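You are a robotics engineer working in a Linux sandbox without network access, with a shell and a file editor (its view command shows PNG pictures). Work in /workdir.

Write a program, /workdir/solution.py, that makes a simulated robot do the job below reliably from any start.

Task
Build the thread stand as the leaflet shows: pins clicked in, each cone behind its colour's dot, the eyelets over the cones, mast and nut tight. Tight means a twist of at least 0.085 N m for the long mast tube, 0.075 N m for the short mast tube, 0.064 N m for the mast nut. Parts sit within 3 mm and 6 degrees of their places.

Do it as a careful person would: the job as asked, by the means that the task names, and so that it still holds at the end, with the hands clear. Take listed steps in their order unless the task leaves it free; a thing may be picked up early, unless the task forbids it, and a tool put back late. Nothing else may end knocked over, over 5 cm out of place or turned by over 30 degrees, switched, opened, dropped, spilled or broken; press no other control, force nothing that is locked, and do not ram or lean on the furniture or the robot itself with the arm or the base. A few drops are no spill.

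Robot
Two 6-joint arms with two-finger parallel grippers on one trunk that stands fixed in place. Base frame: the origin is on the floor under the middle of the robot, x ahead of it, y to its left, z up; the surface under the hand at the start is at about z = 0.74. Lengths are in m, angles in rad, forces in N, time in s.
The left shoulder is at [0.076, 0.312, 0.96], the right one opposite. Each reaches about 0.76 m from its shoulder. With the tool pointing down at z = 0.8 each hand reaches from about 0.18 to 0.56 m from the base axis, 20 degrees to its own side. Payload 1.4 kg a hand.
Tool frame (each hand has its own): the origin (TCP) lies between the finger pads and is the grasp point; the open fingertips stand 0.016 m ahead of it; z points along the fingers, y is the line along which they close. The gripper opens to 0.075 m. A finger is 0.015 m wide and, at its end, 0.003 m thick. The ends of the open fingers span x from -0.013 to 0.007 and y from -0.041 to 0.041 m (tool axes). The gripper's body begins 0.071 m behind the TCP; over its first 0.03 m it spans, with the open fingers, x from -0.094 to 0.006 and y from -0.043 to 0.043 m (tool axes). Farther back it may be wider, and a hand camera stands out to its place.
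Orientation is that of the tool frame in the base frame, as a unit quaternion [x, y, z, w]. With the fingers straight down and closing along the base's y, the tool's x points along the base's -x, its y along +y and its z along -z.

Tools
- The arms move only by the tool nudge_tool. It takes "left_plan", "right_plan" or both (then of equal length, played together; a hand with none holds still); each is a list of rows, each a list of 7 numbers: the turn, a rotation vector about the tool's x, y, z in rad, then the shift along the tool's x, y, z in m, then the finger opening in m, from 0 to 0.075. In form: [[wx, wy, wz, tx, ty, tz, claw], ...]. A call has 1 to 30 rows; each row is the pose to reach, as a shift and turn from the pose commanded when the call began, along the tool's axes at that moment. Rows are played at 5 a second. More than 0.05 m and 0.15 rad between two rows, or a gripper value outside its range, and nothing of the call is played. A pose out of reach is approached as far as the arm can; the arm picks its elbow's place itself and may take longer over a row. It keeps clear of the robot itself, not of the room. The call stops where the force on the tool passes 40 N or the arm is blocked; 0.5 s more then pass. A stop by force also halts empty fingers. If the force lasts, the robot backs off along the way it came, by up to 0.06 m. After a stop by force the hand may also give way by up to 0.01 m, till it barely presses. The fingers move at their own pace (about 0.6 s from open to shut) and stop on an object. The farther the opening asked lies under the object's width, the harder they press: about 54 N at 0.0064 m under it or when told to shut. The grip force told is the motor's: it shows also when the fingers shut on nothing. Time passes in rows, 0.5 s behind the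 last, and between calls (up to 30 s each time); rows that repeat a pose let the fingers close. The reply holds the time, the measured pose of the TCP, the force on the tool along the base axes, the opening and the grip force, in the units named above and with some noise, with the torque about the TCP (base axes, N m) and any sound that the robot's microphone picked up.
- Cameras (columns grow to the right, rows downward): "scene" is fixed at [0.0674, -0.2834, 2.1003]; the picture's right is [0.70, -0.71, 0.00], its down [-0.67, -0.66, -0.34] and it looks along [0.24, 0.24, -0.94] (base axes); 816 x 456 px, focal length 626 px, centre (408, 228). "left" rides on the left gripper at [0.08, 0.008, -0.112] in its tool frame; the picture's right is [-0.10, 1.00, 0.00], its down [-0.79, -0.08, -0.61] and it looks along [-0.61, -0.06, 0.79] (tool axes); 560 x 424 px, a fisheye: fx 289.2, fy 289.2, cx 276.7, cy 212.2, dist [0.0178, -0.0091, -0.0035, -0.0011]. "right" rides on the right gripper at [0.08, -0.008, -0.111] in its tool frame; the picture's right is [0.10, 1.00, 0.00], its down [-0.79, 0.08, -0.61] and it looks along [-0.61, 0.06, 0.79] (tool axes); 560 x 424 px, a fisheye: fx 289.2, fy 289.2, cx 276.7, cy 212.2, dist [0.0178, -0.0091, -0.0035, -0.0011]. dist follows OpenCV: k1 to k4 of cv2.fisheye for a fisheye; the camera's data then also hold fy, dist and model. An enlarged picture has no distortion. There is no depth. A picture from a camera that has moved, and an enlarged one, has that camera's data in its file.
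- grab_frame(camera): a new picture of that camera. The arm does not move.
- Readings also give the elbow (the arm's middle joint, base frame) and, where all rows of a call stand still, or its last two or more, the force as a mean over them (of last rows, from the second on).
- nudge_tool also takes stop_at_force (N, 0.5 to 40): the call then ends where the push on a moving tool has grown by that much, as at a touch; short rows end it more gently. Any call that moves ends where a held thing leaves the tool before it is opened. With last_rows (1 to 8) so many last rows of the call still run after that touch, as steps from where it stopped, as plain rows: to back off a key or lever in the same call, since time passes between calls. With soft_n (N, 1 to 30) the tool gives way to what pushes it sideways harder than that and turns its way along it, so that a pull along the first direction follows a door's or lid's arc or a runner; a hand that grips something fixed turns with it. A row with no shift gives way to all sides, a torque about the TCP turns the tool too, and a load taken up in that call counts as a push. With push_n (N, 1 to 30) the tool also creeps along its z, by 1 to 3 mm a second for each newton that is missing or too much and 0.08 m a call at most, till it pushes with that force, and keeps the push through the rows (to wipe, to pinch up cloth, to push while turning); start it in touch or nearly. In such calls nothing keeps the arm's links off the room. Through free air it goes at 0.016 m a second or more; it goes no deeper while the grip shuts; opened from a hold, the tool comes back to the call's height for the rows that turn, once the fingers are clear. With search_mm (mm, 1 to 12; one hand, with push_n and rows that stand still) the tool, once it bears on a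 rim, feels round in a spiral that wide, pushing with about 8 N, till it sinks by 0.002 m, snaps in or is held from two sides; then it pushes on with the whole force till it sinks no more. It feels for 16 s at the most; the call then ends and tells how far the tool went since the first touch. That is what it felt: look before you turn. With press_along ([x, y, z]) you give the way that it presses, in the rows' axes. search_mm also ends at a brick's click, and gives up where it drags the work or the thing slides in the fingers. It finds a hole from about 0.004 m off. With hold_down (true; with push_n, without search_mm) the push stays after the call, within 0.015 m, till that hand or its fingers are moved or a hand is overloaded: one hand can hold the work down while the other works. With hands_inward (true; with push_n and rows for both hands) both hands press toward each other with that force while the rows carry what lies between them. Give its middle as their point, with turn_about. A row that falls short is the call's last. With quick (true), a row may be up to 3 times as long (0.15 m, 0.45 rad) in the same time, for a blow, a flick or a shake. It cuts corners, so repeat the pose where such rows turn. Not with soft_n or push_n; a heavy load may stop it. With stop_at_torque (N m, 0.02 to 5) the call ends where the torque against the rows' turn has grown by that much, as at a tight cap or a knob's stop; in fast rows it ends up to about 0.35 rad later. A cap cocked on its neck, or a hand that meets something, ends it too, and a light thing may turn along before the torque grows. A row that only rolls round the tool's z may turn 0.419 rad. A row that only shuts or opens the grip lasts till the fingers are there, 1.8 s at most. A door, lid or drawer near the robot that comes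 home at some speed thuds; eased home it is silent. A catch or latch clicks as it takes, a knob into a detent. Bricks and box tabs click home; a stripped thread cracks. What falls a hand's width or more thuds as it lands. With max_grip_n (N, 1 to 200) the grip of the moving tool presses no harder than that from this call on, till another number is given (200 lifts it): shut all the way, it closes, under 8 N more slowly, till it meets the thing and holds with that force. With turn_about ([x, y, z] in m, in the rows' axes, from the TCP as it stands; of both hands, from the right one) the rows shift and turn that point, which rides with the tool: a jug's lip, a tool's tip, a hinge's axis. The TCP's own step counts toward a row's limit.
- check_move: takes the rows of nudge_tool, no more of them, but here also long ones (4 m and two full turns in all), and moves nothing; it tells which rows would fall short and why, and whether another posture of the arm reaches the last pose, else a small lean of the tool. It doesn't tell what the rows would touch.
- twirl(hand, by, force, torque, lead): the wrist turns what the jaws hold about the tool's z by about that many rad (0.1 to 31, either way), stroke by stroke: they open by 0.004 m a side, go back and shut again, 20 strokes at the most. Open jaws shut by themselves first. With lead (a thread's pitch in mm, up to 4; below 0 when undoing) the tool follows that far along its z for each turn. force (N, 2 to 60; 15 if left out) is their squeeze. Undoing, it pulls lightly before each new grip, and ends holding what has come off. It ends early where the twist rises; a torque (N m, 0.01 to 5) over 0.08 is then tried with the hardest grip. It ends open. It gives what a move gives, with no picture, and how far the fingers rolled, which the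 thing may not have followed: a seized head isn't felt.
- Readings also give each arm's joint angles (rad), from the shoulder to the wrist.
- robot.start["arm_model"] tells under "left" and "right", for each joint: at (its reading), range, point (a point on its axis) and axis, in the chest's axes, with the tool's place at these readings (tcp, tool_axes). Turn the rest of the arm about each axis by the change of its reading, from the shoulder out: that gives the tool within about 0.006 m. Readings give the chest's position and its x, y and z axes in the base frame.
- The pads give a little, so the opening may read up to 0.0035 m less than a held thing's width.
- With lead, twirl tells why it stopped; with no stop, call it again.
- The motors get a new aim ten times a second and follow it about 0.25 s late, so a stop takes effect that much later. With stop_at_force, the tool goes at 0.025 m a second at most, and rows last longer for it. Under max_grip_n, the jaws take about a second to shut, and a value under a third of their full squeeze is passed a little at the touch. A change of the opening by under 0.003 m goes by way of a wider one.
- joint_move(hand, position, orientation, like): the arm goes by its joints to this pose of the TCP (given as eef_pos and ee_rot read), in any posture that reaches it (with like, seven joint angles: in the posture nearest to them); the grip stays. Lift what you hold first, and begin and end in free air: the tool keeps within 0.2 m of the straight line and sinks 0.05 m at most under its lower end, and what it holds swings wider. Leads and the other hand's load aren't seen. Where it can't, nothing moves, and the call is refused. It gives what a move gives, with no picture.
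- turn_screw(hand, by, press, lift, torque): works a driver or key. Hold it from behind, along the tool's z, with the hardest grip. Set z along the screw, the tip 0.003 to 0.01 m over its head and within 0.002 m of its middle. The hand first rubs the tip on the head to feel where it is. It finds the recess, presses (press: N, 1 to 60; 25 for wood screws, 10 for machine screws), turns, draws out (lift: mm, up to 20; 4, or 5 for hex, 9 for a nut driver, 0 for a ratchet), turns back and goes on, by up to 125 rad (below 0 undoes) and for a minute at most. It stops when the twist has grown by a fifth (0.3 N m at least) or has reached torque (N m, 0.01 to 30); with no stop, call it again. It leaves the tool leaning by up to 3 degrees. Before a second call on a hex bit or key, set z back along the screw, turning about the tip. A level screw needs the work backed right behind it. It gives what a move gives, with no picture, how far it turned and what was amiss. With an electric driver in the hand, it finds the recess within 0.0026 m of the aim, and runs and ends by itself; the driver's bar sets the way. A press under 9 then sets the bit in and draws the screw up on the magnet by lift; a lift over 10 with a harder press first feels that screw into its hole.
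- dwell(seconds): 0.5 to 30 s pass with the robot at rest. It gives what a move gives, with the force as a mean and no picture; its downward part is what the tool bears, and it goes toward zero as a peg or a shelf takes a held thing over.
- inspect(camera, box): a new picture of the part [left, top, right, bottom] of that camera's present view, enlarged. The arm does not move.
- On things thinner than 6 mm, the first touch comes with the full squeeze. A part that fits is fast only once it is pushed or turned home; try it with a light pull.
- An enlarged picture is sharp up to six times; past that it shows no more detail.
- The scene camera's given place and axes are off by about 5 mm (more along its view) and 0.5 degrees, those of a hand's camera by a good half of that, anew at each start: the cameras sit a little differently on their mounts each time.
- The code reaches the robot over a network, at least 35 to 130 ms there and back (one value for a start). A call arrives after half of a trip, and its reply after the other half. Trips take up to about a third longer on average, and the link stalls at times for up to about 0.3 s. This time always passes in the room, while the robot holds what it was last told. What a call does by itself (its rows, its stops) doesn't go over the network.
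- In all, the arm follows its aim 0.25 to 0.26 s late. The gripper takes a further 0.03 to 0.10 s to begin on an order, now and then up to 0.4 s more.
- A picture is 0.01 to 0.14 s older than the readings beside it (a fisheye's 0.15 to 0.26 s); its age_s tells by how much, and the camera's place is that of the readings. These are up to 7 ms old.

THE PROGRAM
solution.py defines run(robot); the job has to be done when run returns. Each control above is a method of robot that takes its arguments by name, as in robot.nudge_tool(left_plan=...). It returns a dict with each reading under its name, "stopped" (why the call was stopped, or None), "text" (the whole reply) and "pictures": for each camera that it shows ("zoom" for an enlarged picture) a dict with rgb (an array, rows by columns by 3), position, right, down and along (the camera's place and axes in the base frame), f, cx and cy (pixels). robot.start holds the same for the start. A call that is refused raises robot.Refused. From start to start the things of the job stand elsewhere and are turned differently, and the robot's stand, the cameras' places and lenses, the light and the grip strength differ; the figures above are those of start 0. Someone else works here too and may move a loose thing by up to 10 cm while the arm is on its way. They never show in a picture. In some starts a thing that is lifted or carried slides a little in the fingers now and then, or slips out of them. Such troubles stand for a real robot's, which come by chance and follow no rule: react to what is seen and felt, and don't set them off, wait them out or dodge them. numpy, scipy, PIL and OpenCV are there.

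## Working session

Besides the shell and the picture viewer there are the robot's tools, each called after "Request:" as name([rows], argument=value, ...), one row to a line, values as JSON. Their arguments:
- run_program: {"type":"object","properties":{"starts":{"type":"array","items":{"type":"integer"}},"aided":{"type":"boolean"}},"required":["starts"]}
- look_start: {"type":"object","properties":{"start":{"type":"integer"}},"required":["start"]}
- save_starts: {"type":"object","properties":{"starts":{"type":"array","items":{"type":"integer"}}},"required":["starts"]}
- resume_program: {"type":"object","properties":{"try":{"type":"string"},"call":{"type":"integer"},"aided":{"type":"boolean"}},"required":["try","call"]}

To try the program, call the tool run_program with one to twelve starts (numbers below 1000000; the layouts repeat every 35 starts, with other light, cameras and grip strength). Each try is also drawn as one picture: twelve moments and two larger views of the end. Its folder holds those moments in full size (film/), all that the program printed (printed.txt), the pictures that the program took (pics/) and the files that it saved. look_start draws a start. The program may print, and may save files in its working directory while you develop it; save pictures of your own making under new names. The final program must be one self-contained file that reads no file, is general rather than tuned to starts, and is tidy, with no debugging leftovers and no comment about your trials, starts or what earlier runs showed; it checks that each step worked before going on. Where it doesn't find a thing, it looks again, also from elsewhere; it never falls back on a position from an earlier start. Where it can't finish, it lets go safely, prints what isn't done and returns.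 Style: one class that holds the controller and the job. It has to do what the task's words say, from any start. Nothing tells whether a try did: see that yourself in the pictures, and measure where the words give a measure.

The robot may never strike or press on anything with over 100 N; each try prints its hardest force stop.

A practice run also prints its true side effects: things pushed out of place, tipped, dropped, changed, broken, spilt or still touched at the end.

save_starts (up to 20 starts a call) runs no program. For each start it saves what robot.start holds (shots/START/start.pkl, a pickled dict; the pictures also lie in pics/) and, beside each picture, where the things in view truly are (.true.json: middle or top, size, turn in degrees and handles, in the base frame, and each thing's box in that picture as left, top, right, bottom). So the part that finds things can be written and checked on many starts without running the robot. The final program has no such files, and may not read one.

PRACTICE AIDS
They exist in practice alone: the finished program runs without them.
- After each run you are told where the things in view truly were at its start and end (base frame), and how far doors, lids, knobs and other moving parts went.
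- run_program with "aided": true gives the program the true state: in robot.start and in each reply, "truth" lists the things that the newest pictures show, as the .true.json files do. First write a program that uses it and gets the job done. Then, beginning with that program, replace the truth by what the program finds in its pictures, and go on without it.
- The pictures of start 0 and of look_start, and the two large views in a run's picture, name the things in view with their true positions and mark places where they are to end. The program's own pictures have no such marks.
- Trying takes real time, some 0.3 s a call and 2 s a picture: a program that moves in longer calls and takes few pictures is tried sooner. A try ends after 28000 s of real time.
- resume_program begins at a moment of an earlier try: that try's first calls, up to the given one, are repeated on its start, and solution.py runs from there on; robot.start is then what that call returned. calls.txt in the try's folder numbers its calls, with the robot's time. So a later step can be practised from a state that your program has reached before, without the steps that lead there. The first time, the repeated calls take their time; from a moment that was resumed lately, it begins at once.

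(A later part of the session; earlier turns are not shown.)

```bash
cd /workdir; cat src/o_job.py
```

```text
    # ------------------------------------------------------------ taking up and putting down

    def holds(self, side):
        return self.gap(side) > 0.4 * HANDLING[self.arms[side].held.kind].width

    def sight(self, side, part, frame, more=()):
        """An enlarged picture of a part in a pose, with what may hide it there."""
        return self.zoom(side, [*carry(frame, SHAPES[part.kind].cloud), *more], 25), self.screens(side, [part])

    def pick_up(self, plan):
        """Takes up a part as planned, after a last look at it. True if the hand then holds it."""
        part, side, arm = plan.part, plan.side, self.arms[plan.side]
        handling, shape, frame = HANDLING[part.kind], SHAPES[part.kind], plan.tool @ inverse(plan.grasp)
        self.park(OTHER[side])
        if not self.travel(side, plan.tool @ pose(-STAND_OFF * UP), handling.opening):
            return False
        fit = fit_shape(shape, frame, [self.sight(side, part, frame)], slides(0.0025, 0.0025, 0.001) + sways(part, 0.015))
        print('  pick', side, 'at', mm(frame[:3, 3]), 'axis', frame[:3, 2].round(2), 'fit', mm(fit.frame[:3, 3] - frame[:3, 3]), round(fit.share, 2), round(fit.seen))  #DBG
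        if fit.share > 0.35:
            hold = plan.grasp[2, 3] * UP
            frame = fit.frame if part.kind == 'arm' else shifted(frame, carry(fit.frame, hold) - carry(frame, hold))
        elif fit.seen > 10 and not part.doubted:
            part.doubted = True
            self.find_again(part, frame[:3, 3])
            return False
        part.doubted, tool = False, frame @ plan.grasp
        self.play(side, tool @ pose(np.outer([-0.03, -0.015, -0.005], UP)))
        if self.settle(side, tool) < 0.006:
            self.play(side, [self.aim(side)] * 3, 0.0, max_grip_n=handling.squeeze)
        print('  shut', mm(self.gap(side)), self.reply[side + '_finger_force'], mm(self.tool(side)[:3, 3] - tool[:3, 3]), self.tr(part, frame))  #DBG
        if not 0.4 * handling.width < self.gap(side) < handling.width + 0.007:
            self.draw_back(side, handling.opening)
            self.find_again(part, frame[:3, 3])
            return False
        part.grip, arm.held = inverse(self.tool(side)) @ frame, part
        part.grip[1, 3] = 0
        tools = shifted(self.aim(side), np.outer([0.003, 0.01, 0.02, *np.arange(LIFT, 0.12, 0.015)], UP))
        clear = self.clearance(side, tools[3:], self.gap(side), self.surroundings(side), part) > 0.006
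        self.play(side, tools[:4 + np.argmax(clear & (self.joints_for(side, tools[3:])[1] > 0.02))])
        return True

    def draw_back(self, side, opening):
        """Eases off, opens the fingers and draws them back."""
        tool = self.tool(side)
        self.play(side, [tool])
        self.play(side, [tool] * 3 + list(tool @ pose(np.outer([-0.1, -0.3, -0.6, -1, -1], STAND_OFF * UP))), opening)

    def let_go(self, side):
        part = self.arms[side].held
        part.frame, self.arms[side].held = self.frame_of(part), None
        self.draw_back(side, HANDLING[part.kind].opening)

    def spun_grasps(self, part):
        """The grasps that the present grip on a part amounts to, as the part may be turned any way about its axis."""
        return pose(turn=about(2, np.arange(0, 1 if part.kind == 'arm' else 360, 5) * DEG)) @ inverse(part.grip)

    def set_down(self, side, frames):
        """Puts the held part down in the first of some resting poses that it can be brought to."""
        part = self.arms[side].held
        self.park(OTHER[side])
        for frame in frames:
            tools = frame @ self.spun_grasps(part)
            efforts = self.efforts(side, part, tools[None], LIFT)[0]
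            tool = tools[efforts.argmin()]
            if efforts.min() < np.inf and self.travel(side, shifted(tool, LIFT * UP)) and self.holds(side):
                self.play(side, shifted(tool, np.outer([0.02, 0.01, 0.004, 0, -0.004, -0.004], UP)))
                self.let_go(side)
            if self.arms[side].held is None or not self.holds(side):
                return
        raise RuntimeError('there is no place to put down the %s' % part.kind)

    # ------------------------------------------------------------ bringing a part to its seat

    def stacked_at(self, seat):
        """The seated parts on a seat's axis."""
        return [part for part in self.parts if part.seat is not None and np.allclose(part.seat[:2, 3], seat[:2, 3])]

    def guide_of(self, errand):
        """The seated part that another one goes onto; None for a hole."""
        return next((part for part in self.stacked_at(errand.seat) if part.kind == errand.guide), None)

    def find_guide(self, view, errand):
        """Where the top of a part's guide is due, and by how much a view shows it elsewhere (None if it does not show)."""
        guide, due = self.guide_of(errand), carry(self.plate, errand.seat[:3, 3] * [1, 1, 0])
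        if guide is None:
            marks = carry(self.plate, MARKS)
            free = ~blocked(self.screens(view.side), view.pose[:3, 3], marks + 0.001 * UP, 0.002).any(axis=1)
            hits, pixels = measure_marks(view, [k for k in np.argsort(np.linalg.norm(marks - due, axis=1))[:4] if free[k]])
            print('   marks', view.side, list(map(int, hits)), mm(on_level(view, pixels, 0) - marks[hits]).tolist() if hits else '')  #DBG
            return due, on_level(view, pixels[0], 0) - marks[hits[0]] if hits else None
        shape, frame = SHAPES[guide.kind], self.frame_of(guide)
        fit = fit_shape(shape, frame, [(view, self.screens(view.side, [guide]))],
                        slides(0.0025, 0.0025, 0.001) + sways(guide, 0.015))
        due = carry(frame, shape.height * UP)
        print('   guide', view.side, guide.kind, mm(carry(fit.frame, shape.height * UP) - due), round(fit.share, 2), round(fit.seen))  #DBG
        return due, carry(fit.frame, shape.height * UP) - due if fit.share > 0.4 else None

    def line_up(self, side, errand):
        """Measures with both cameras how the held part stands to its guide, and corrects the grip by it.
        Gives how far off its model this arm finds the guide."""
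        part, other, guide = self.arms[side].held, OTHER[side], self.guide_of(errand)
        shape, frame, tool = SHAPES[part.kind], self.frame_of(part), self.tool(side)
        mouth = carry(self.plate, errand.seat[:3, 3] + errand.depth * UP)
        top = mouth if guide is None else carry(self.frame_of(guide), SHAPES[guide.kind].height * UP)
        more = [top - 0.03 * UP] if guide else [*(top + circle(4, 0.012)), top - [0.045, 0, 0]]
        sights = [self.sight(side, part, frame, more)]
        due, offset = self.find_guide(sights[0][0], errand)
        if offset is not None and self.look_at([other], np.array([top, frame[:3, 3]]), [part, *self.stacked_at(errand.seat)], [sights[0][0].pose[:3, 3]], (15, 25, 35, 50)):
            view, screens = self.sight(other, part, frame, more)
            seen = self.find_guide(view, errand)[1]
            if seen is not None:
                view.pose[:3, :3] = spin(np.cross(*unit(due + [seen, offset] - view.pose[:3, 3]))) @ view.pose[:3, :3]
                sights.append((view, screens))
            self.park(other)
        usual = slides(0.002, 0.002, 0.002) + sways(part, 0.03)
        pivot = np.r_[np.cross(tool[:3, 1], carry(frame, shape.middle) - tool[:3, 3]), tool[:3, 1]]
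        slid = usual + [0.2 * pivot] + [[*0.006 * tool[:3, k], 0, 0, 0] for k in (0, 2)]
        fit, wide = (fit_shape(shape, frame, sights, moves) for moves in (usual, slid))
        print('   held', len(sights), *[(mm(f.frame[:3, 3] - frame[:3, 3]).tolist(), (f.frame[:2, 2] / DEG).round(1).tolist(), round(float(f.share), 2), round(f.seen)) for f in (fit, wide)], self.tr(part, fit.frame))  #DBG
        fit = wide if wide.share > fit.share + 0.1 else fit
        if fit.share > 0.3:
            part.grip = inverse(tool) @ fit.frame
        return np.zeros(3) if offset is None else offset

    def hover(self, side, errand):
        """Brings the held part over its guide. Gives its seat, turned as suits the hand, and how far above it to let go."""
        part = self.arms[side].held
        for _ in range(4):
            grasps = self.spun_grasps(part)
            efforts, early = (row[0] for row in self.seat_efforts(side, part, errand, grasps[None]))
            k, before = efforts.argmin(), part.grip
            seat = self.plate @ errand.seat @ grasps[k] @ part.grip
            print('  hover', round(efforts[k], 2), early[k], 'heading', round(np.degrees(np.arctan2(*(seat @ inverse(before))[[0, 1], 1] * [-1, 1]))))  #DBG
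            if efforts[k] == np.inf or not self.travel(side, shifted(seat, (errand.depth + HOVER) * UP) @ inverse(part.grip)) or not self.holds(side):
                break
            self.play(side, [self.aim(side)] * 2)
            seat = shifted(seat, self.line_up(side, errand))
            if apart(before, part.grip)[0] < 0.007 and np.linalg.norm(before[:3, 2] - part.grip[:3, 2]) < 4 * DEG:
                return seat, early[k]
        return None, None

    def wiggle(self, side, radius):
        """Twists the held part to and fro, as far as there is room, and takes it round a circle, so that it finds its way in."""
        part, tool, phase = self.arms[side].held, self.aim(side), np.arange(12) * np.pi / 5.5
        foot, around = (tool @ part.grip)[:3, 3], self.surroundings(side)
        for twist in np.array([12, 8, 4][2 * (part.kind == 'arm'):]) * DEG:
            ends = swung(self.tool(side), foot, np.array([0, -twist, twist]))
            clear = self.clearance(side, ends, self.gap(side), around)
            if clear.min() > min(0.005, clear[0] - 0.001) and self.joints_for(side, ends)[1].min() > 0.01:
                break
        self.play(side, [*shifted(swung(tool, foot, twist * np.sin(2 * phase)), radius * about(2, phase)[:, :, 0]), tool])

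    def lower(self, side, errand, seat, end):
        """Lowers the held part along its guide to a height over its seat; a pin is pressed home. True if it got there."""
        arm, clicks, drift = self.arms[side], self.clicks, np.zeros(3)
        part = arm.held

        def feed(height, gains=(0.6, 0.6, 0), force=0):
            q = self.joints_for(side, shifted(seat, drift + height * UP) @ inverse(part.grip))[0]
            self.play(side, [true_frames(arm, pushing(arm, q, part.grip[:3, 3], force), arm.fit)[0]] * 2)
            place = self.frame_of(part)[:3, 3] - seat[:3, 3]
            drift[:] -= (place - height * UP) * gains
            print('   feed', mm(height), force or '', mm(place), (self.frame_of(part)[:2, 2] / DEG).round(1), self.reply[side + '_force'])  #DBG
            return place[2]

        def get_down(height, gains):
            for radius in (0, 0.002, 0.003, 0.004):
                if radius:
                    self.wiggle(side, radius)
                if feed(height, gains) < max(height + 0.003, end + 0.002):
                    return self.holds(side)
            return False

        for height in (0.014, 0.01, 0.007, 0.005, 0.003):
            feed(errand.depth + height, (0.6, 0.6, 0.5))
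        for height in (0.001, -0.001, -0.003):
            feed(errand.depth + height)
        self.peek(side, part)  #DBG
        if not get_down(errand.depth - 0.005, (0.6, 0.6, 0)):
            self.peek(side, part)  #DBG
            return False
        if part.kind != 'pin':
            return all(get_down(height, (0.2, 0.2, 0)) for height in (*np.arange(errand.depth - 0.012, end, -0.008), end - 0.002))
        height, force = errand.depth - 0.005, 2
        while force < 20 and self.clicks == clicks:
            reached = feed(height, force=force)
            height, force = min(height, reached - 0.001), force + (1 if reached < height else 2.5)
        self.peek(side, part)  #DBG
        feed(height)
        return self.clicks > clicks

    def mount(self, side, errand):
        """Puts the held part on its seat and lets go. Where it will not go on, it stays in the hand."""
        part = self.arms[side].held
        thread = HANDLING[part.kind].thread
        for _ in range(4):
            seat, early = self.hover(side, errand)
            if seat is None:
                return
            if self.lower(side, errand, seat, thread.run if thread else early):
                if thread:
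                    self.play(side, swung(self.aim(side), seat[:3, 3], -np.arange(1, 7) * 0.13), stop_at_torque=0.2)
                self.let_go(side)
                part.seat = errand.seat
                return
            if not self.holds(side):
                return
            rise = (seat - self.frame_of(part))[2, 3] + errand.depth + HOVER
            self.play(side, shifted(self.tool(side), np.outer(np.linspace(0, rise, 6), UP)))

    def seen_at(self, side, part, frame):
        """Looks whether a part is in a pose, if need be from more sides. Gives where it is; None if it is not about there."""
        shape, sights = SHAPES[part.kind], []
        moves = slides(0.002, 0.002, 0.004) + sways(part, 0.02)
        for attempt in range(3):
            if attempt:
                side = self.look_at(SIDES, carry(frame, shape.middle[None]), self.stacked_at(part.seat), [view.pose[:3, 3] for view, _ in sights], (15, 25, 35, 50))
            sights += [self.sight(side, part, frame)] if side else []
            fit = fit_shape(shape, frame, sights, moves)
            print('  seen', side, mm(fit.frame[:3, 3] - frame[:3, 3]), (spin_of(fit.frame[:3, :3] @ frame[:3, :3].T) / DEG).round(1), round(fit.share, 2), round(fit.seen), self.tr(part, frame))  #DBG
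            if fit.share > 0.4 and abs(fit.frame[2, 3] - frame[2, 3]) < 0.003:
                break
        return fit.frame if fit.share > 0.33 else None

    # ------------------------------------------------------------ tightening

    def tighten(self, part):
        """Turns a threaded part, stroke by stroke, until two strokes in a row end at the twist."""
        handling, plan = HANDLING[part.kind], self.plan_strokes(part)
        thread, side, seat, sights = handling.thread, plan.side, self.frame_of(part), []
        loose = shifted(seat, thread.run * UP)
        self.park(OTHER[side])
        for grasp in plan.grasps[[-1, 0]]:
            if not self.travel(side, pose(seat[:3, 3]) @ grasp @ pose(-0.035 * UP), handling.opening):
                raise RuntimeError('the %s cannot be reached for turning' % part.kind)
            self.play(side, [self.aim(side)] * 2)
            sights.append(self.sight(side, part, loose))
        fit = fit_shape(SHAPES[part.kind], loose, sights, slides(0.0025, 0.0025, 0.001) + sways(part, 0.015))
        axis = carry(fit.frame if fit.share > 0.35 else seat, handling.hold[0] * UP)[:2]
        tools = shifted(pose([*axis, seat[2, 3]]) @ plan.grasps, np.outer(np.linspace(0.0005, -0.0005, len(plan.grasps)), UP))
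        print('  tighten', side, len(tools), mm(fit.frame[:3, 3] - loose[:3, 3]), round(fit.share, 2), self.tr(part, seat))  #DBG
        self.play(side, tools[0] @ pose(np.outer([-0.02, -0.008, 0], UP)))
        turns, stops = 0.0, 0
        while stops < (2 if turns > 0.6 * thread.turns else 4):
            firm = stops or turns > thread.turns + 0.5
            self.play(side, [tools[0]] * 2, 0.0, max_grip_n=thread.proof if firm else thread.squeeze)
            if turns > 1.6 * thread.turns + 1 or abs(self.gap(side) - handling.width) > 0.005:
                self.draw_back(side, handling.opening)
                return False
            self.play(side, tools[1:], stop_at_torque=PROOF_TWIST if stops else thread.twist)
            stops = stops + 1 if 'torque' in str(self.reply['stopped']) else 0
            reached = apart(tools, np.broadcast_to(self.aim(side), tools.shape))[1].argmin()
            turns += apart(tools[0], tools[reached])[1] / (2 * np.pi)
            print('   stroke', reached, round(turns, 2), stops, mm(self.gap(side)), self.reply[side + '_wrist_torque'][2], self.reply[side + '_force'], mm(self.tool(side)[:3, 3] - self.aim(side)[:3, 3]))  #DBG
            self.play(side, [self.aim(side)] * 2 + list(tools[reached::-1]), handling.opening)
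        self.draw_back(side, handling.opening)
        frame = self.seen_at(side, part, seat)
        return frame is not None and frame[2, 3] - seat[2, 3] < 0.003

    def locate_plate(self):
        """Measures anew where the plate stands, since turning the mast may shift it a little."""
        eyes = []
        for _ in range(3):
            side = self.look_at(SIDES, MARKS[:4], (), eyes, (45, 55, 65))
            if side:
                view = self.take(side)
                eyes.append(view.pose[:3, 3])
                hits, pixels = match_marks(view)
                hits, pixels = (hits, pixels) if hits else measure_marks(view, range(4))
                if len(hits) >= 3:
                    seen, due = on_level(view, pixels, 0), MARKS[hits]
                    turn = about(2, np.angle(np.vdot(*((points - points.mean(axis=0))[:, :2] @ [1, 1j] for points in (due, seen)))))
                    self.plate = pose(seen.mean(axis=0) - turn @ due.mean(axis=0), turn)
                    print('  plate', side, len(hits), mm(self.plate[:3, 3]), np.degrees(spin_of(turn)[2]).round(2))  #DBG
                    return

    # ------------------------------------------------------------ the job

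    def fit_part(self, errand):
        """Does one step of the leaflet, and sees to it that it worked."""
        thread = HANDLING[errand.kind].thread
        for _ in range(10):
            plan = self.plan([part for part in self.parts if (part.kind, part.colour) == (errand.kind, errand.colour) and part.seat is None], errand)
            part, side, arm = plan.part, plan.side, self.arms[plan.side]
            print(errand.name, 't', self.reply['t'], 'call', self.calls, side, 'lean', round(np.degrees(np.arccos(-plan.grasp[2, 2]))), round(plan.effort, 1), '' if plan.stage is None else mm(plan.stage[:3, 3]))  #DBG
            if not self.pick_up(plan):
                continue
            if self.holds(side) and plan.stage is None:
                self.mount(side, errand)
            if arm.held and self.holds(side):
                self.set_down(side, itertools.chain([] if plan.stage is None else [plan.stage], self.resting_places(part)))
            if arm.held:
                place, arm.held = self.frame_of(part)[:3, 3], None
                self.find_again(part, place)
            if part.seat is None:
                continue
            due = shifted(self.frame_of(part), (thread.run if thread else 0) * UP)
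            frame = self.seen_at(side, part, due)
            if frame is None:
                self.find_again(part, due[:3, 3])
            elif frame[2, 3] - due[2, 3] > 0.004:
                part.frame, part.seat = frame, None
            elif not thread or self.tighten(part) or self.tighten(part):
                if thread:
                    self.locate_plate()
                return
            else:
                raise RuntimeError('the %s does not draw tight' % errand.name)
        raise RuntimeError('the %s does not go to its seat' % errand.name)

    def withdraw(self):
        """Puts down whatever is still held, and takes both hands clear."""
        for side, arm in self.arms.items():
            try:
                if arm.held and self.holds(side):
                    self.set_down(side, self.resting_places(arm.held))
                self.park(side)
            except (RuntimeError, self.robot.Refused) as trouble:
                print('While withdrawing: %s.' % trouble)

    def build(self):
        left_to_do = list(ERRANDS)
        try:
            self.take_stock()
            self.stocked()  #DBG
            while left_to_do:
                self.fit_part(left_to_do[0])
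                left_to_do.pop(0)
                self.checkpoint('e%d' % (len(ERRANDS) - len(left_to_do)))  #DBG
        except (RuntimeError, self.robot.Refused) as trouble:
            print('Stopped: %s. Not done: %s.' % (trouble, ', '.join(errand.name for errand in left_to_do)))
        self.withdraw()


def run(robot):
    ThreadStandBuilder(robot).build()
```

```bash
cd /workdir; cat dev.py an.py fake.py dry.py tile.py; cat /tmp/q.py
```

```text
import pickle,time,sys,traceback,copy
import numpy as np
from core import *
import core
np.set_printoptions(precision=4,suppress=True,linewidth=200)
KIND={'cone holder':'holder','overlock cone':'cone','thread guide arm':'arm','spool pin':'pin','long mast tube':'long tube','short mast tube':'short tube','mast nut':'nut'}
def mm(v): return np.round(np.asarray(v)*1000,1)
def slim(v):
    d={k:x for k,x in v.__dict__.items() if k not in('maps','rgb','free')}; d['whole']=hasattr(v,'free')
    return d
def logged(cls):
    class Dev(cls):
        def __init__(s,robot,resume=None):
            s.log=[]; s.shots=[]; s.calls=0; s.truth=[]
            if resume:
                s.__dict__.update(pickle.load(open('/workdir/runs/'+resume+'.pkl','rb'))); s.robot=robot
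                if 'left_eef_pos' in robot.start: s.reply=robot.start
                for k,a in s.arms.items():
                    if max(np.divide(apart(a.aim,s.read(k)),(0.008,0.08)))>1: print('resync',k,apart(a.aim,s.read(k))); a.aim=s.read(k)
            else:
                super().__init__(robot); s.start0={k:v for k,v in robot.start.items()}
                lt=[t for t in robot.start.get('truth',[]) if t['name']=='long mast tube']
                s.O=np.array([lt[0]['centre'][0]-0.0473,lt[0]['centre'][1]+0.18,0.769]) if lt else None
        def call(s,name,**a):
            r=super().call(name,**a); s.calls+=1; s.log.append((name,a,{k:v for k,v in r.items() if k!='pictures'}))
            if r.get('truth'): s.truth=r['truth']
            if r.get('stopped') and 'torque grew' not in r['stopped']: print('   !! call',s.calls,'t',r.get('t'),r['stopped'][:200])
            for l in r['text'].split('\n'):
                if 'out of reach' in l: print('   !! call',s.calls,l[:220])
            if r.get('heard'): print('   heard',r['heard'],'call',s.calls)
            return r
        def take(s,side,box=None):
            v=super().take(side,box); v.n=s.calls; v.truth=s.truth
            v.state=copy.deepcopy(dict(parts=s.parts,plate=s.plate,held={k:[i for i,p in enumerate(s.parts) if p is a.held] for k,a in s.arms.items()})); v.reply={k:x for k,x in s.reply.items() if k not in('pictures','text','truth')}
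            s.shots.append(slim(v)); return v
        def tr(s,part,frame):
            c=[t for t in s.truth if KIND.get(t['name'])==part.kind]
            if not c or s.O is None: return ''
            m=carry(frame,SHAPES[part.kind].middle); t=min(c,key=lambda t:np.linalg.norm(np.array(t['centre'])-s.O-m))
            return 'TRUE %s tilt %d yaw %d'%(mm(np.array(t['centre'])-s.O-m),t['tilt'],t['yaw'])
        PEEK=False
        def peek(s,side,part):
            if s.PEEK:
                F=s.frame_of(part); s.sight(side,part,F,[F[:3,3]-0.012*UP]); print('   peek',s.calls,mm(carry(F,SHAPES[part.kind].middle)),s.tr(part,F))
        def cheat_stock(s):
            views=[]
            for side in SIDES: s.park(OTHER[side]); views+=s.calibrate(side)
            views=s.survey(table_cells(0.04),views,times=2,learn=True); edge=find_leaflet(views)
            if edge is not None: s.leaflet=carry(edge,LEAFLET/1000)
            import fake
            s.T=s.start0['truth']; roots={k:a.root for k,a in s.arms.items()}; lf=s.leaflet
            s.T=max([s.start0['truth']]+[v['truth'] for v in s.shots],key=len); fake.stock(s,0,0); s.leaflet=lf
            for k,a in s.arms.items(): a.root=roots[k]
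        def stocked(s):
            print('STOCK t',s.reply['t'],'cpu',round(time.process_time()),'leaflet',mm(s.leaflet[:2,:2]).tolist())
            for p in s.parts[1:]: print('   ',p.kind,p.colour or '',mm(p.frame[:3,3]),p.frame[:3,2].round(2),s.tr(p,p.frame))
            s.checkpoint('e0')
        def checkpoint(s,name):
            for a in s.arms.values(): a.masks.clear()
            pickle.dump({k:v for k,v in s.__dict__.items() if k not in('robot','log','shots')},open(name+'.pkl','wb')); print('CHECKPOINT',name,'call',s.calls,'t',s.reply['t'],'cpu',round(time.process_time()))
        def dump(s):
            pickle.dump(dict(start=s.start0,log=s.log,views=s.shots,parts=s.parts,arms={k:{a:b for a,b in v.__dict__.items() if a not in('lens','masks')} for k,v in s.arms.items()}),open('log.pkl','wb'))
    return Dev
def session(robot,fn,resume=None):
    b=logged(ThreadStandBuilder)(robot,resume)
    f=open('out.txt','w',buffering=1); sys.stdout=f
    try: fn(b)
    except Exception: traceback.print_exc(file=f)
    finally: b.dump(); f.close(); sys.stdout=sys.__stdout__
import sys; sys.path.insert(0,'/workdir')
from dev import *
from tile import tile
np.set_printoptions(precision=3,suppress=True,linewidth=200)
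def loadrun(run):
    D=pickle.load(open(f'/workdir/runs/{run}/log.pkl','rb'))
    b=ThreadStandBuilder(Record(start=D['start']))
    for s in SIDES: b.arms[s].__dict__.update(D['arms'][s])
    V=[]
    import glob
    fs=sorted([f for f in glob.glob(f'/workdir/runs/{run}/pics/*.png') if not f.split('/')[-1].startswith('000')],key=lambda f:int(f.split('/')[-1].split('_')[0]))
    for k,d in enumerate(D['views']):
        v=Record(**d); V.append(v)
        if 'rgb' not in d:
            v.file=fs[k]; v.rgb=cv2.imread(fs[k])[:,:,::-1].copy()
            if v.whole: b.reply=v.reply; v.free=b.free_mask(v.side)
        v.maps={}; v.pose0=v.pose; b.place_view(v)
        if hasattr(v,'free'): v.free=v.free.astype(np.float32)*unhidden(v,v.pose,b.trunk(v.side))
    b.reply=[r for n,a,r in D['log'] if 'left_eef_pos' in r][-1]; b.saved=D['parts']
    return b,V,D['log']
def bgr(a): return np.clip(a,0,255).astype(np.uint8)[:,:,::-1].copy()
def overlay(v,items,gain=0.8,scale=1):
    im=bgr(255*(v.rgb/255)**gain)
    if scale!=1: im=cv2.resize(im,None,fx=scale,fy=scale,interpolation=cv2.INTER_CUBIC)
    for kind,F in items:
        ln=outline(SHAPES[kind],F,v,[])
        for q in ln.pixels: cv2.circle(im,tuple(np.rint(((q+.5)*scale-.5)*16).astype(int)),10,(0,0,255),-1,cv2.LINE_AA,4)
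    return im
def crop(v,items,centre,half=0.04,out=200):
    c=project(v,centre); h=half*v.f/np.linalg.norm(centre-v.pose[:3,3]); k=out/(2*h)
    M=np.array([[k,0,out/2-k*c[0]],[0,k,out/2-k*c[1]]]); im=bgr(cv2.warpAffine(255*(v.rgb/255)**0.7,M,(out,out),flags=cv2.INTER_CUBIC))
    for kind,F in items:
        for q in outline(SHAPES[kind],F,v,[]).pixels: cv2.circle(im,tuple(np.rint((M@[*q,1])*16).astype(int)),10,(0,0,255),-1,cv2.LINE_AA,4)
    return im
def sideview(v,origin,ex,ey,xr,yr,res,grid=0.01,gain=1):
    xs=np.arange(xr[0],xr[1],res); ys=np.arange(yr[1],yr[0],-res)
    P=np.array(origin)+xs[None,:,None]*np.array(ex)+ys[:,None,None]*np.array(ey)
    im=bgr(255*(np.maximum(sample(v.rgb,project(v,P)),0)/255)**(1/gain))
    ov=im.copy()
    for k in range(int(np.ceil(xr[0]/grid)),int(xr[1]/grid)+1):
        x=int(round((k*grid-xr[0])/res)); cv2.line(ov,(x,0),(x,len(ys)),(0,255,255) if k else (0,0,255),1); cv2.putText(im,'%d'%round(k*grid*1000),(x+1,10),0,0.33,(255,0,255),1);cv2.putText(ov,'%d'%round(k*grid*1000),(x+1,10),0,0.33,(255,0,255),1)
    for k in range(int(np.ceil(yr[0]/grid)),int(yr[1]/grid)+1):
        y=int(round((yr[1]-k*grid)/res)); cv2.line(ov,(0,y),(len(xs),y),(0,255,255) if k else (0,0,255),1); cv2.putText(im,'%d'%round(k*grid*1000),(1,y-1),0,0.33,(255,0,255),1);cv2.putText(ov,'%d'%round(k*grid*1000),(1,y-1),0,0.33,(255,0,255),1)
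    return cv2.addWeighted(im,0.7,ov,0.3,0)

def truth_of(run):
    import fake
    T,O=fake.layout(int(run.split('start')[1])%35); out=[]
    for t in T:
        if t['name'] in KIND:
            k=KIND[t['name']]; c=np.array(t['centre'])-O; col=None
            if k=='cone': col=[['green','red'],['blue','yellow']][int(c[0]>-0.098)][int(c[1]<-0.222)]
            out.append(Record(kind=k,centre=c,tilt=t['tilt'],yaw=t['yaw'],colour=col))
    return out

def restore(b,v):
    b.parts=v.state['parts']; b.stud=b.parts[0]; b.plate=v.state['plate']; b.reply=v.reply; b.searching=False
    for k,a in b.arms.items(): a.held=b.parts[v.state['held'][k][0]] if v.state['held'][k] else None; a.aim=b.read(k)
# offline stand-in for planning checks: perfect arms, synthetic marks
from dev import *
import cam
def layout(s):
    T=cam.truth(s); lt=[t for t in T if t['name']=='long mast tube'][0]
    return T,np.array([lt['centre'][0]-0.0473,lt['centre'][1]+0.18,0.769])
class Fake(ThreadStandBuilder):
    def __init__(s,n):
        st=pickle.load(open(f'/workdir/shots/{n}/start.pkl','rb')); super().__init__(Record(start=st)); s.reply=dict(st); s.T,s.O=layout(n); s.t=0; s.pics=0
    def call(s,name,**a):
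        if name=='nudge_tool':
            for side in SIDES:
                if side+'_plan' in a:
                    p=a[side+'_plan']; r=p[-1]; T=s.arms[side].aim@pose(r[3:6],spin(r[:3])); s.t+=0.5+0.2*len(p)
                    s.reply[side+'_eef_pos']=T[:3,3]; s.reply[side+'_ee_rot']=Rotation.from_matrix(T[:3,:3]).as_quat(); s.reply[side+'_finger_gap']=r[6]
            s.reply['stopped']=None; s.reply['text']=''
            return s.reply
    def take(s,side,box=None):
        arm=s.arms[side]; v=Record(**vars(arm.lens)); v.free=s.free_mask(side); v.side=side; v.gap=s.gap(side); v.q=backward(arm.links,s.read(side))[0]; s.pics+=1
        return s.place_view(v)
    def learn_from(s,v): s.arms[v.side].sightings.append(0); return s.place_view(v)
    def find_plate(s,side):
        old=core.plate_in; core.plate_in=lambda v,h:s.arms[side].root@pose(s.O)
        try: return super().find_plate(side)
        finally: core.plate_in=old
LYING={6:None,7:None,17:None}
def stock(b,n,lie=None):
    "fills in the parts from the truth"
    b.searching=False
    for s in SIDES: b.arms[s].root=pose(-b.O)
    b.leaflet=carry(pose([0.15,-0.02,TABLE]),LEAFLET/1000)
    for t in b.T:
        if t['name'] not in KIND: continue
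        k=KIND[t['name']]; c=np.array(t['centre'])-b.O; col=None; sh=SHAPES[k]
        if k=='cone': col=[['green','red'],['blue','yellow']][int(c[0]>-0.098)][int(c[1]<-0.222)]
        p=[p for p in b.parts if p.kind==k and p.frame is None and p.colour==col][0]
        if t['tilt']>60: ax=np.r_[np.cos(lie),np.sin(lie),-0.12]
        elif t['tilt']>5:
            d=np.array([-1,0,0]) if c[0]<-0.185 else np.array([0,1,0]); ax=d*np.sin(t['tilt']*DEG)+UP*np.cos(t['tilt']*DEG)
        else: ax=UP
        F=resting(sh,c,ax) if k!='arm' else pose(c-sh.middle); p.frame=shifted(F,c-carry(F,sh.middle))
    for p in b.parts[1:]:
        for place in HANDLING[p.kind].rests: b.fixtures.append(carry(p.frame,[*place,0])*[1,1,0]+BOARD*UP+SHAPES['rest'].cloud)
import os; os.environ['OMP_NUM_THREADS']=os.environ['OPENBLAS_NUM_THREADS']='1'
from fake import *
import io,contextlib
cv2.setNumThreads(1)
core.fit_shape=lambda shape,frame,sights,moves:Record(frame=frame,share=0.6,seen=50,score=1)
core.measure_marks=lambda v,w:(list(w),project(v,MARKS[list(w)]))
core.match_marks=lambda v:([],None)
class Dry(Fake):
    calls=0; strokes=0; cur=None
    def __init__(s,n,lie):
        super().__init__(n); s.robot=Record(Refused=KeyError); s.n=n; s.lie=lie; s.notes=[]
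        for k in SIDES: s.reply[k+'_force']=s.reply[k+'_wrist_torque']=[0,0,0]
    def take_stock(s): stock(s,s.n,s.lie)
    def stocked(s): pass
    def peek(s,*a): pass
    def checkpoint(s,n): pass
    def tr(s,*a): return ''
    def fit_part(s,e): s.cur=e; s.strokes=0; super().fit_part(e)
    def look_at(s,sides,points,*a,**k):
        r=super().look_at(sides,points,*a,**k)
        if r is None: s.notes.append('nolook:%s%d'%(s.cur.name,len(sides)))
        return r
    def travel(s,side,goal,opening=None):
        r=super().travel(side,goal,opening)
        if not r: s.notes.append('noway:%s/%s'%(s.cur.name,sys._getframe(1).f_code.co_name))
        return r
    def plan(s,parts,e):
        p=super().plan(parts,e)
        if p.stage is not None: s.notes.append('stage:'+e.name)
        return p
    def call(s,name,**a):
        r=super().call(name,**a); s.calls+=1; r['t']=round(s.t)
        for k in SIDES:
            if k+'_plan' in a:
                if r[k+'_finger_gap']==0: r[k+'_finger_gap']=HANDLING[s.cur.kind].width
                if s.cur and s.cur.kind=='pin': s.clicks+=1
                if 'stop_at_torque' in a:
                    s.strokes+=1
                    if s.strokes>4*HANDLING[s.cur.kind].thread.turns: r['stopped']='torque'
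        return r
    def play(s,side,poses,opening=None,**o):
        if 'stop_at_torque' in o and s.strokes>=4*HANDLING[s.cur.kind].thread.turns-1: poses=poses[:1]
        return super().play(side,poses,opening,**o)
if __name__=='__main__':
  for a in sys.argv[1:]:
    n,lie=(a.split(':')+[0])[:2]; b=Dry(int(n),float(lie)*DEG); t0=time.process_time(); f=io.StringIO()
    try:
        with contextlib.redirect_stdout(f): b.build()
    finally: open('/tmp/dry_%s.txt'%a,'w').write(f.getvalue())
    print(a,'cpu %.0f t %.0f calls %d pics %d'%(time.process_time()-t0,b.t,b.calls,b.pics),b.notes,[l[:70] for l in f.getvalue().split('\n') if l.startswith(('Stopped','While'))],flush=True)
import sys,cv2,numpy as np
def tile(files,out,cols=2,scale=1.0,label=True):
    ims=[]
    for f in files:
        im=cv2.imread(f) if isinstance(f,str) else f
        if scale!=1: im=cv2.resize(im,None,fx=scale,fy=scale,interpolation=cv2.INTER_AREA if scale<1 else cv2.INTER_CUBIC)
        if label and isinstance(f,str): cv2.putText(im,f.split('/')[-1][:-4],(3,14),0,0.5,(0,0,255),1)
        ims.append(im)
    h=max(i.shape[0] for i in ims); w=max(i.shape[1] for i in ims)
    rows=(len(ims)+cols-1)//cols
    o=np.zeros((rows*h,cols*w,3),np.uint8)
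    for k,i in enumerate(ims): o[k//cols*h:k//cols*h+i.shape[0],k%cols*w:k%cols*w+i.shape[1]]=i
    cv2.imwrite(out,o)
if __name__=='__main__':
    tile(sys.argv[4:],sys.argv[1],int(sys.argv[2]),float(sys.argv[3]))
import sys; sys.path.insert(0,'/workdir')
from an import *
SETS=['019_start%d'%n for n in (41,42,52,65,58)]+['020_start%d'%n for n in (38,44,50,77,87,63)]
def pieces(kind,F): return [carry(F,p) for p in SHAPES[kind].pieces]
if __name__=='__main__':
  for r in SETS[int(sys.argv[1])::2]:
    b,V,L=loadrun(r); T=truth_of(r); C=table_cells(0.005); t0=time.time(); print('==',r,end=' ')
    F=find_leaflet(V); print('   ',mm(F[:2,3]),'%.0f'%np.degrees(np.arctan2(F[1,0],F[0,0])),'%.1fs'%(time.time()-t0))
    known=[carry(F,LEAFLET/1000)]
    def show(kind,fs,n):
        global t0
        out=[]; fs.sort(key=lambda f:-f.score)
        for f in fs:
            c=carry(f.frame,SHAPES[kind].middle); t=min(T,key=lambda t:np.linalg.norm((t.centre-c)[:2])); d=np.linalg.norm((t.centre-c)[:2]); tl=np.degrees(np.arccos(min(1,f.frame[2,2])))
            out.append('%.2f'%f.score+('/%.2f'%f.share if hasattr(f,'share') else '')+(('[%.0fmm'%(d*1000)+(' t%.0f/%d'%(tl,t.tilt) if tl>1 or t.tilt else '')+(' o%.2f'%f.other.score if hasattr(f,'other') and kind=='holder' else '')+']') if d<0.015 and t.kind==kind else '(%s)'%t.kind if d<0.03 else ''))
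        print('   %-10s %.1fs'%(kind,time.time()-t0),' '.join(out)); t0=time.time()
        kept=[]
        for f in fs:
            if len(kept)<n and all(np.linalg.norm((f.frame-g.frame)[:2,3])>0.02 for g in kept): kept.append(f)
        for f in kept: known.extend(pieces(kind,f.frame))
    W=lambda:[without(v,known) for v in V]
    first={c:find_blobs('cone',c,V,C,known,1)[0] for c in COLOURS}
    show('cone',[max(find_blobs('cone',c,V,C[np.linalg.norm((C-first[c].frame[:3,3])[:,:2],axis=1)<0.06],known+[p for d in COLOURS if d!=c for p in pieces('cone',first[d].frame)],1),key=lambda f:f.score) for c in COLOURS],4)
    show('holder',find_blobs('holder','dark',V,C,known,7),4)
    show('nut',find_blobs('nut','dark',V,C,known,3),1)
    pass
    for k,n in (('long tube',1),('short tube',1),('pin',4)): show(k,find_rods(k,V,C,known,n+4),n)
```

```bash
cd /workdir; sed -i 's/-0.0473/-0.045/' dev.py fake.py; ls runs | tail -30; cut -c1-190 runs/022_start108/out.txt | head -150
```

```text
013_start0
014_start0
015_start0
016_start4
017_start4
018_start4
019_start38
019_start41
019_start42
019_start44
019_start50
019_start52
019_start58
019_start65
020_start38
020_start44
020_start50
020_start63
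020_start77
020_start87
021_start100
021_start102
021_start108
021_start109
022_start100
022_start108
022_start110
022_start113
022_start116
022_start118
CHECKPOINT e0 call 43 t 73.5 cpu 11
pin t 73.5 call 43 left lean 52 1.6 
  pick left at [ 57.3 252.  -16.5] axis [-0. -0.  1.] fit [-1.6 -2.2  0.3] 0.56 105
  shut 6.9 57.3 [ 0.  -0.1  0.3] TRUE [1.  1.6 0.7] tilt 1 yaw -90
  hover 0.8 0.0 heading -65
   marks left [7, 3] [[-0.3, 0.7, 0.0], [0.2, -0.4, 0.0]]
   marks right [7, 3, 6, 2] [[-1.9, 1.0, 0.0], [-1.0, 1.6, -0.0], [-2.3, 0.8, 0.0], [-1.5, 1.4, 0.0]]
   held 2 ([-1.0, 3.4, -1.5], [0.0, -0.1], 0.69, 89) ([-1.0, 3.4, -1.5], [0.0, -0.1], 0.69, 90) TRUE [ 1.3 -1.3 -1. ] tilt 1 yaw -75
   feed 25.0  [-3.1 -0.7 25.7] [ 0.1 -0.2] [-1.8, 2.1, 0.2]
   feed 21.0  [-1.1  0.2 22.1] [ 0.  -0.2] [-0.3, 0.1, 0.2]
   feed 18.0  [-0.1  0.6 18.8] [ 0. -0.] [-0.2, -0.2, 0.4]
   feed 16.0  [ 0.9  0.7 14.6] [ 0.1 -0.2] [-2.4, 3.0, 0.3]
   feed 14.0  [ 0.8  0.7 14.1] [ 0.1 -0.2] [0.6, -0.5, 0.0]
   feed 12.0  [ 0.5 -0.2 13.1] [ 0.  -0.2] [-0.1, 1.0, 0.3]
   feed 10.0  [ 0.4  0.  11.5] [ 0.  -0.2] [0.2, -0.5, 0.3]
   feed 8.0  [0.  0.1 9.2] [-0.  -0.1] [0.4, -0.7, 1.5]
   peek 65 [ -0.3 -96.8  46.7] TRUE [ 1.6 -1.2  0.3] tilt 1 yaw -75
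   feed 6.0  [-0.7 -0.4  7.3] [ 0.  -0.2] [-4.9, 4.5, 2.8]
   feed 6.0 2 [-0.   0.7  5.3] [ 0.4 -0.4] [0.7, 0.3, 2.9]
   feed 4.3 3 [-1.4  0.1  3.7] [ 0.5 -0.4] [-0.9, 1.4, 5.3]
   feed 2.7 4 [-1.3  0.6 -0.2] [ 0.7 -0.5] [-3.4, 3.2, 9.2]
   heard snap call 70
   feed -1.2 5 [-1.7  0.9 -3.7] [ 1.  -0.2] [-1.2, 2.4, 12.9]
   peek 71 [ -1.2 -96.1  33.8] TRUE [ 2.5 -1.9  3.2] tilt 1 yaw -75
   feed -4.7  [-0.6 -0.4 -1.2] [ 1.1 -0.1] [-6.8, 7.1, 5.6]
  seen left [ 2.1 -1.4 -0.3] [-0.5  0.5  0. ] 0.66 103 TRUE [ 1.3 -0.5  0.5] tilt 1 yaw -75
pin t 113.8 call 75 left lean 45 1.2 
  pick left at [  7.3 228.  -16.5] axis [ 0. -0.  1.] fit [-1.2  1.3 -0. ] 0.7 103
  shut 6.6 57.0 [-0.2 -0.1 -0.3] TRUE [-0.1 -1.2  1. ] tilt 0 yaw -90
  hover 0.65 0.0 heading -70
   marks left [6, 2] [[-0.5, 0.2, 0.0], [-0.2, -0.5, 0.0]]
   marks right [6, 2, 5] [[-1.8, -0.7, 0.0], [-0.5, 0.2, 0.0], [-2.9, -2.2, 0.0]]
   held 2 ([0.3, 0.7, 0.3], [0.4, 0.7], 0.69, 149) ([0.3, 0.7, 0.3], [0.4, 0.7], 0.69, 149) TRUE [ 0.9 -1.3 -0.8] tilt 0 yaw -70
   feed 25.0  [-2.  -0.8 27.2] [0.2 0.3] [0.7, 0.2, 0.3]
   feed 21.0  [-1.1 -0.9 21.5] [0.2 0.4] [0.2, -0.4, -0.2]
   feed 18.0  [-0.3  0.3 17.3] [0.3 0.1] [-2.7, 1.6, -0.4]
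   feed 16.0  [ 0.8  0.4 16.3] [0.3 0.1] [-2.9, 1.5, -0.8]
   feed 14.0  [-0.7  1.  13.7] [ 0.5 -0.1] [-0.9, 0.7, 1.2]
   feed 12.0  [-1.7  0.3 11.2] [ 0.6 -0.1] [-3.6, 2.4, 0.6]
   feed 10.0  [-0.2  0.1 10.7] [ 0.5 -0.1] [-2.1, 2.0, 0.3]
   feed 8.0  [-0.  -0.1 10.1] [ 0.5 -0.1] [-2.7, 1.7, 2.7]
   peek 98 [ -0.1 -32.4  47.6] TRUE [ 0.4 -1.6  0.4] tilt 1 yaw -70
   feed 6.0  [1.2 1.1 8.5] [ 0.4 -0.2] [-1.0, 1.5, 2.3]
   feed 6.0 2 [0.6 1.5 5.2] [ 0.3 -0.2] [0.0, 0.2, 3.5]
   feed 4.2 3 [-0.4  0.8  2.9] [ 0.5 -0.3] [-2.2, 2.1, 6.0]
   feed 1.9 4 [-1.1  0.4  0.1] [ 0.7 -0.4] [-1.8, 4.0, 6.6]
   heard snap call 103
   feed -0.9 5 [-0.9  0.9 -2.6] [ 0.8 -0.3] [-0.4, 1.8, 11.7]
   peek 104 [ -0.7 -31.7  34.9] TRUE [ 2.  -1.3  2.1] tilt 1 yaw -70
   feed -3.6  [-0.5 -0.9 -0.6] [0.8 0. ] [0.4, 2.1, 7.6]
  seen left [ 2.1  0.7 -0.1] [0.2 0.7 0. ] 0.54 105 TRUE [ 1.3 -0.5  0.5] tilt 1 yaw -70
pin t 156.6 call 108 left lean 45 1.3 
  pick left at [  7.3 180.  -16.5] axis [-0. -0.  1.] fit [ 1.9 -2.4 -0.8] 0.65 103
  shut 6.4 56.6 [-1.1 -1.5 -0.3] TRUE [-1.9  2.   1.8] tilt 0 yaw -90
  hover 0.58 0.0 heading -90
   marks left [5, 1] [[1.4, 1.1, 0.0], [1.3, 0.1, 0.0]]
   marks right [5, 1, 4] [[-3.5, 0.8, 0.0], [-0.3, 1.3, 0.0], [-3.7, -0.4, 0.0]]
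   held 2 ([0.7, 5.4, 1.4], [-0.2, -0.8], 0.7, 93) ([0.7, 5.4, 1.4], [-0.2, -0.8], 0.7, 93) TRUE [-1.2 -2.2 -0.6] tilt 1 yaw -140
   feed 25.0  [-0.9  0.3 25.8] [-0.1 -0.3] [-1.7, 1.4, 0.0]
   feed 21.0  [-0.2  1.  21.2] [-0.  -0.4] [-1.9, 0.7, 1.1]
   feed 18.0  [ 0.2  1.1 18.3] [ 0.1 -0.3] [-3.3, 1.7, 0.3]
   feed 16.0  [ 0.5  0.8 16.3] [ 0.1 -0.3] [-1.8, 1.1, 0.6]
   feed 14.0  [ 0.4 -0.2 13.9] [-0.1 -0.4] [-1.9, 0.8, 0.7]
   feed 12.0  [ 0.5 -1.  12.9] [-0.2 -0.2] [-0.6, 0.5, 1.5]
   feed 10.0  [-0.3 -0.2  9.1] [ 0.  -0.1] [1.4, -0.5, 1.5]
   feed 8.0  [-0.2 -0.2  8.5] [ 0.1 -0.1] [-4.1, 1.9, 1.6]
   peek 131 [ 1.3 33.3 46. ] TRUE [ 0.  -1.3 -0. ] tilt 1 yaw -141
   feed 6.0  [-0.3 -0.3  7.7] [ 0.  -0.1] [0.1, 0.0, 3.3]
   feed 6.0 2 [-0.6  0.2  5.4] [ 0.3 -0.1] [0.4, -0.3, 4.1]
   feed 4.4 3 [-0.6  0.3  3.6] [0.3 0. ] [1.4, 0.2, 7.5]
   feed 2.6 4 [-1.1  0.1  2.5] [0.5 0.1] [-1.2, 0.4, 9.0]
   feed 1.5 5 [-1.   0.6  1.5] [ 0.9 -0.1] [-3.1, 2.6, 9.6]
   heard snap call 137
   feed 0.5 6 [-1.3  0.3 -2.3] [ 1.2 -0.2] [-3.5, 1.6, 9.4]
   peek 138 [ 1.1 33.8 35.2] TRUE [ 1.2 -1.8  1.8] tilt 1 yaw -141
   feed -3.3  [-1.1 -1.2 -0.9] [1.3 0.2] [-4.5, 4.1, 5.1]
  seen left [ 1.5 -2.3 -0.9] [-2.2  1.5 -0. ] 0.66 102 TRUE [ 2.3 -0.5  0.5] tilt 1 yaw -141
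pin t 198.4 call 142 left lean 45 1.1 
  pick left at [ 57.3 204.  -16.5] axis [0. 0. 1.] fit [-1.3  1.5 -0.9] 0.51 104
  shut 6.8 56.6 [-0.1  0.  -0.2] TRUE [ 0.2 -0.5  1.9] tilt 0 yaw -90
  hover 0.55 0.0 heading -90
   marks left [4, 0, 1] [[1.6, 2.0, 0.0], [1.7, 1.2, 0.0], [1.9, 1.1, 0.0]]
   marks right [4, 0, 1] [[-1.3, 0.6, 0.0], [1.8, 1.1, 0.0], [2.1, 1.0, 0.0]]
   held 2 ([0.6, 2.7, 0.4], [0.2, 0.3], 0.64, 152) ([0.6, 2.7, 0.4], [0.2, 0.3], 0.64, 152) TRUE [-1.  -2.3 -1.1] tilt 1 yaw -100
   feed 25.0  [ 0.1 -1.8 27.4] [0.2 0.3] [-0.6, -1.3, 1.2]
   feed 21.0  [-1.7  0.3 21.1] [0.4 0.1] [-0.3, 0.1, 1.3]
   feed 18.0  [-1.3 -0.  18.5] [0.4 0.1] [-1.7, 0.1, 0.4]
   feed 16.0  [-0.7  0.7 15.7] [0.5 0.2] [-2.5, 1.2, 0.0]
   feed 14.0  [-0.7  0.3 14.2] [0.6 0.1] [-3.6, 1.5, -0.5]
   feed 12.0  [ 0.3 -0.1 12.1] [0.5 0.2] [-2.3, -0.1, 0.5]
   feed 10.0  [ 0.2 -0.6 10.9] [0.5 0.2] [0.2, 0.2, 0.5]
   feed 8.0  [-0.3 -0.2  9.4] [0.5 0.2] [-0.2, -0.4, 1.2]
   peek 164 [ 1.8 99.5 46.9] TRUE [-0.5 -2.5  0.1] tilt 1 yaw -100
   feed 6.0  [0.  0.4 8.1] [0.5 0.1] [-0.3, -0.4, 2.6]
   feed 6.0 2 [-0.4 -0.3  5.6] [0.4 0.2] [-0.4, 1.0, 3.4]
   feed 4.6 3 [-0.8  0.1  4.4] [0.6 0.2] [-3.0, 0.3, 4.3]
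   feed 3.4 4 [-0.5  0.7  3.3] [ 0.8 -0. ] [-2.5, 1.2, 7.9]
   feed 2.3 5 [-0.8  0.3  0.3] [0.9 0.1] [-3.3, 1.7, 8.7]
   heard snap call 170
   feed -0.7 6 [-1.3  0.2 -2.5] [1.2 0.1] [-2.6, 1.4, 11.3]
   peek 171 [ 1.4 99.8 34.9] TRUE [-0.1 -2.8  2.1] tilt 0 yaw -99
   feed -3.5  [-1.  -1.6 -0.8] [1.1 0.4] [-2.7, 1.8, 5.7]
  seen left [ 1.6 -0.5 -0.4] [-1.9  1.1 -0. ] 0.62 103 TRUE [ 1.3 -0.5 -0.5] tilt 0 yaw -99
holder t 238.4 call 175 right lean 30 2.7 
  pick right at [-199.9  -30.   -23. ] axis [-0.34 -0.    0.94] fit [0.1 3.4 0.1] 0.32 67
   cand 0 holder None [-208.  -27.   -5.] 17 0.66
holder t 266.1 call 187 right lean 30 2.6 
  pick right at [-203.5  -26.   -21.6] axis [-0.29 -0.05  0.95] fit [ 4.3 -1.1  0.7] 0.29 67
  shut 32.8 27.0 [ 1.6 -0.5  0.3] TRUE [-0.2 -4.1 -1.7] tilt 19 yaw 39
  hover 0.77 0.0 heading 80
   guide right pin [ 2.3 -1.2 -0.2] 0.52 51
   guide left pin [-0.4  0.8 -0.5] 0.64 63
   held 2 ([-2.1, -3.9, 1.5], [0.8, 1.0], 0.65, 106) ([-2.1, -3.8, 1.5], [0.7, 0.7], 0.65, 104) TRUE [-1.   1.4  0.5] tilt 2 yaw -3
   feed 97.0  [-1.2 -1.  98.4] [0.1 0.5] [0.7, 0.3, 0.2]
   feed 93.0  [ 0.1  0.3 94.2] [-0.   0.4] [-0.2, -0.3, -0.1]
   feed 90.0  [-0.6  0.2 89.7] [-0.   0.4] [-2.3, -0.5, 0.1]
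   feed 88.0  [ 0.  -0.4 87.7] [0.1 0.5] [-0.8, -0.8, 0.8]
   feed 86.0  [-0.1  0.  86.1] [0.1 0.5] [-1.4, -0.5, 0.0]
   feed 84.0  [ 0.2 -0.5 83.7] [0.1 0.5] [0.4, 0.7, 0.3]
   feed 82.0  [ 0.2 -0.3 81.7] [0.1 0.4] [0.2, 0.2, 0.5]
   feed 80.0  [ 0.7 -0.6 79. ] [0.1 0.5] [1.2, -0.3, 1.5]
   feed 78.0  [ 0.4 -0.1 77.9] [0.1 0.5] [0.3, 0.4, 1.1]
   feed 71.0  [ 0.4  0.2 71.2] [0.  0.4] [0.1, 0.7, 0.1]
   feed 63.0  [ 0.3  0.7 63.7] [0.  0.4] [0.5, 0.4, 0.7]
   feed 55.0  [-0.5  1.  57.1] [-0.1  0.4] [0.2, -0.7, 1.9]
   feed 47.0  [-0.6  1.3 48.9] [-0.   0.3] [-0.3, -0.2, 2.0]
   feed 39.0  [-0.4 -0.1 39.8] [0.3 0.3] [-0.7, -0.5, 0.4]
   feed 31.0  [-0.3 -0.5 33.4] [0.3 0.3] [-0.2, -0.4, 1.1]
   feed 23.0  [-0.1 -0.6 24.1] [0.3 0.3] [0.1, -0.5, 0.1]
   feed 15.0  [-0.2 -0.9 16.5] [0.3 0.3] [-0.6, 0.5, 0.3]
   feed 7.0  [-0.4 -0.1  8. ] [0.4 0.2] [-0.6, -0.2, 1.0]
   feed -2.0  [-0.7 -0.2 -0.5] [0.6 0.4] [-1.8, -0.4, 5.4]
  seen right [ 1.4 -0.5 -0.8] [1.3 0.7 0. ] 0.41 61 TRUE [1.3 0.5 0. ] tilt 1 yaw -3
holder t 317.7 call 223 left lean 52 2.6 
  pick left at [ 63.3 366.  -29. ] axis [ 0. -0.  1.] fit [-2.   2.1 -1.6] 0.53 69
  shut 32.7 28.0 [ 0.5 -0.5 -0.6] TRUE [ 3.4 -2.1  1.6] tilt 0 yaw 31
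  hover 1.43 0.0 heading 0
   guide left pin [-0.2 -0.9 -0.1] 0.72 53
   guide right pin [ 0.8 -0.8 -0.3] 0.75 71
   held 2 ([2.1, 0.9, -0.6], [-0.8, 0.2], 0.66, 104) ([2.1, 1.0, -0.6], [-0.9, 0.1], 0.67, 98) TRUE [1.9 0.7 0.2] tilt 1 yaw 101
   feed 97.0  [ 0.3 -0.4 98.3] [-0.2 -0.2] [-2.7, 3.2, -1.2]
   feed 93.0  [-0.7  1.2 93.1] [ 0.2 -0.4] [0.7, -1.6, 0.3]
   feed 90.0  [-0.2  0.2 92.1] [ 0.  -0.3] [-0.7, 0.9, 1.0]
   feed 88.0  [-0.3 -0.3 88.4] [ 0.2 -0.4] [-1.2, 0.3, 0.4]
   feed 86.0  [-0.4  0.4 86. ] [ 0.2 -0.4] [-0.1, -0.8, 0.8]
   feed 84.0  [ 0.   0.8 84.1] [ 0.2 -0.4] [0.9, 0.4, 0.4]
   feed 82.0  [-0.5 -0.  81.1] [ 0.2 -0.4] [-2.8, 3.6, 0.3]
   feed 80.0  [ 0.4 -0.5 79.4] [ 0.2 -0.4] [-1.2, 1.6, 0.3]
   feed 78.0  [-0.5  0.5 77. ] [ 0.2 -0.5] [0.8, -2.3, 0.3]
   feed 71.0  [ 0.8 -0.4 72.2] [ 0.  -0.4] [0.5, 0.2, 1.3]
```

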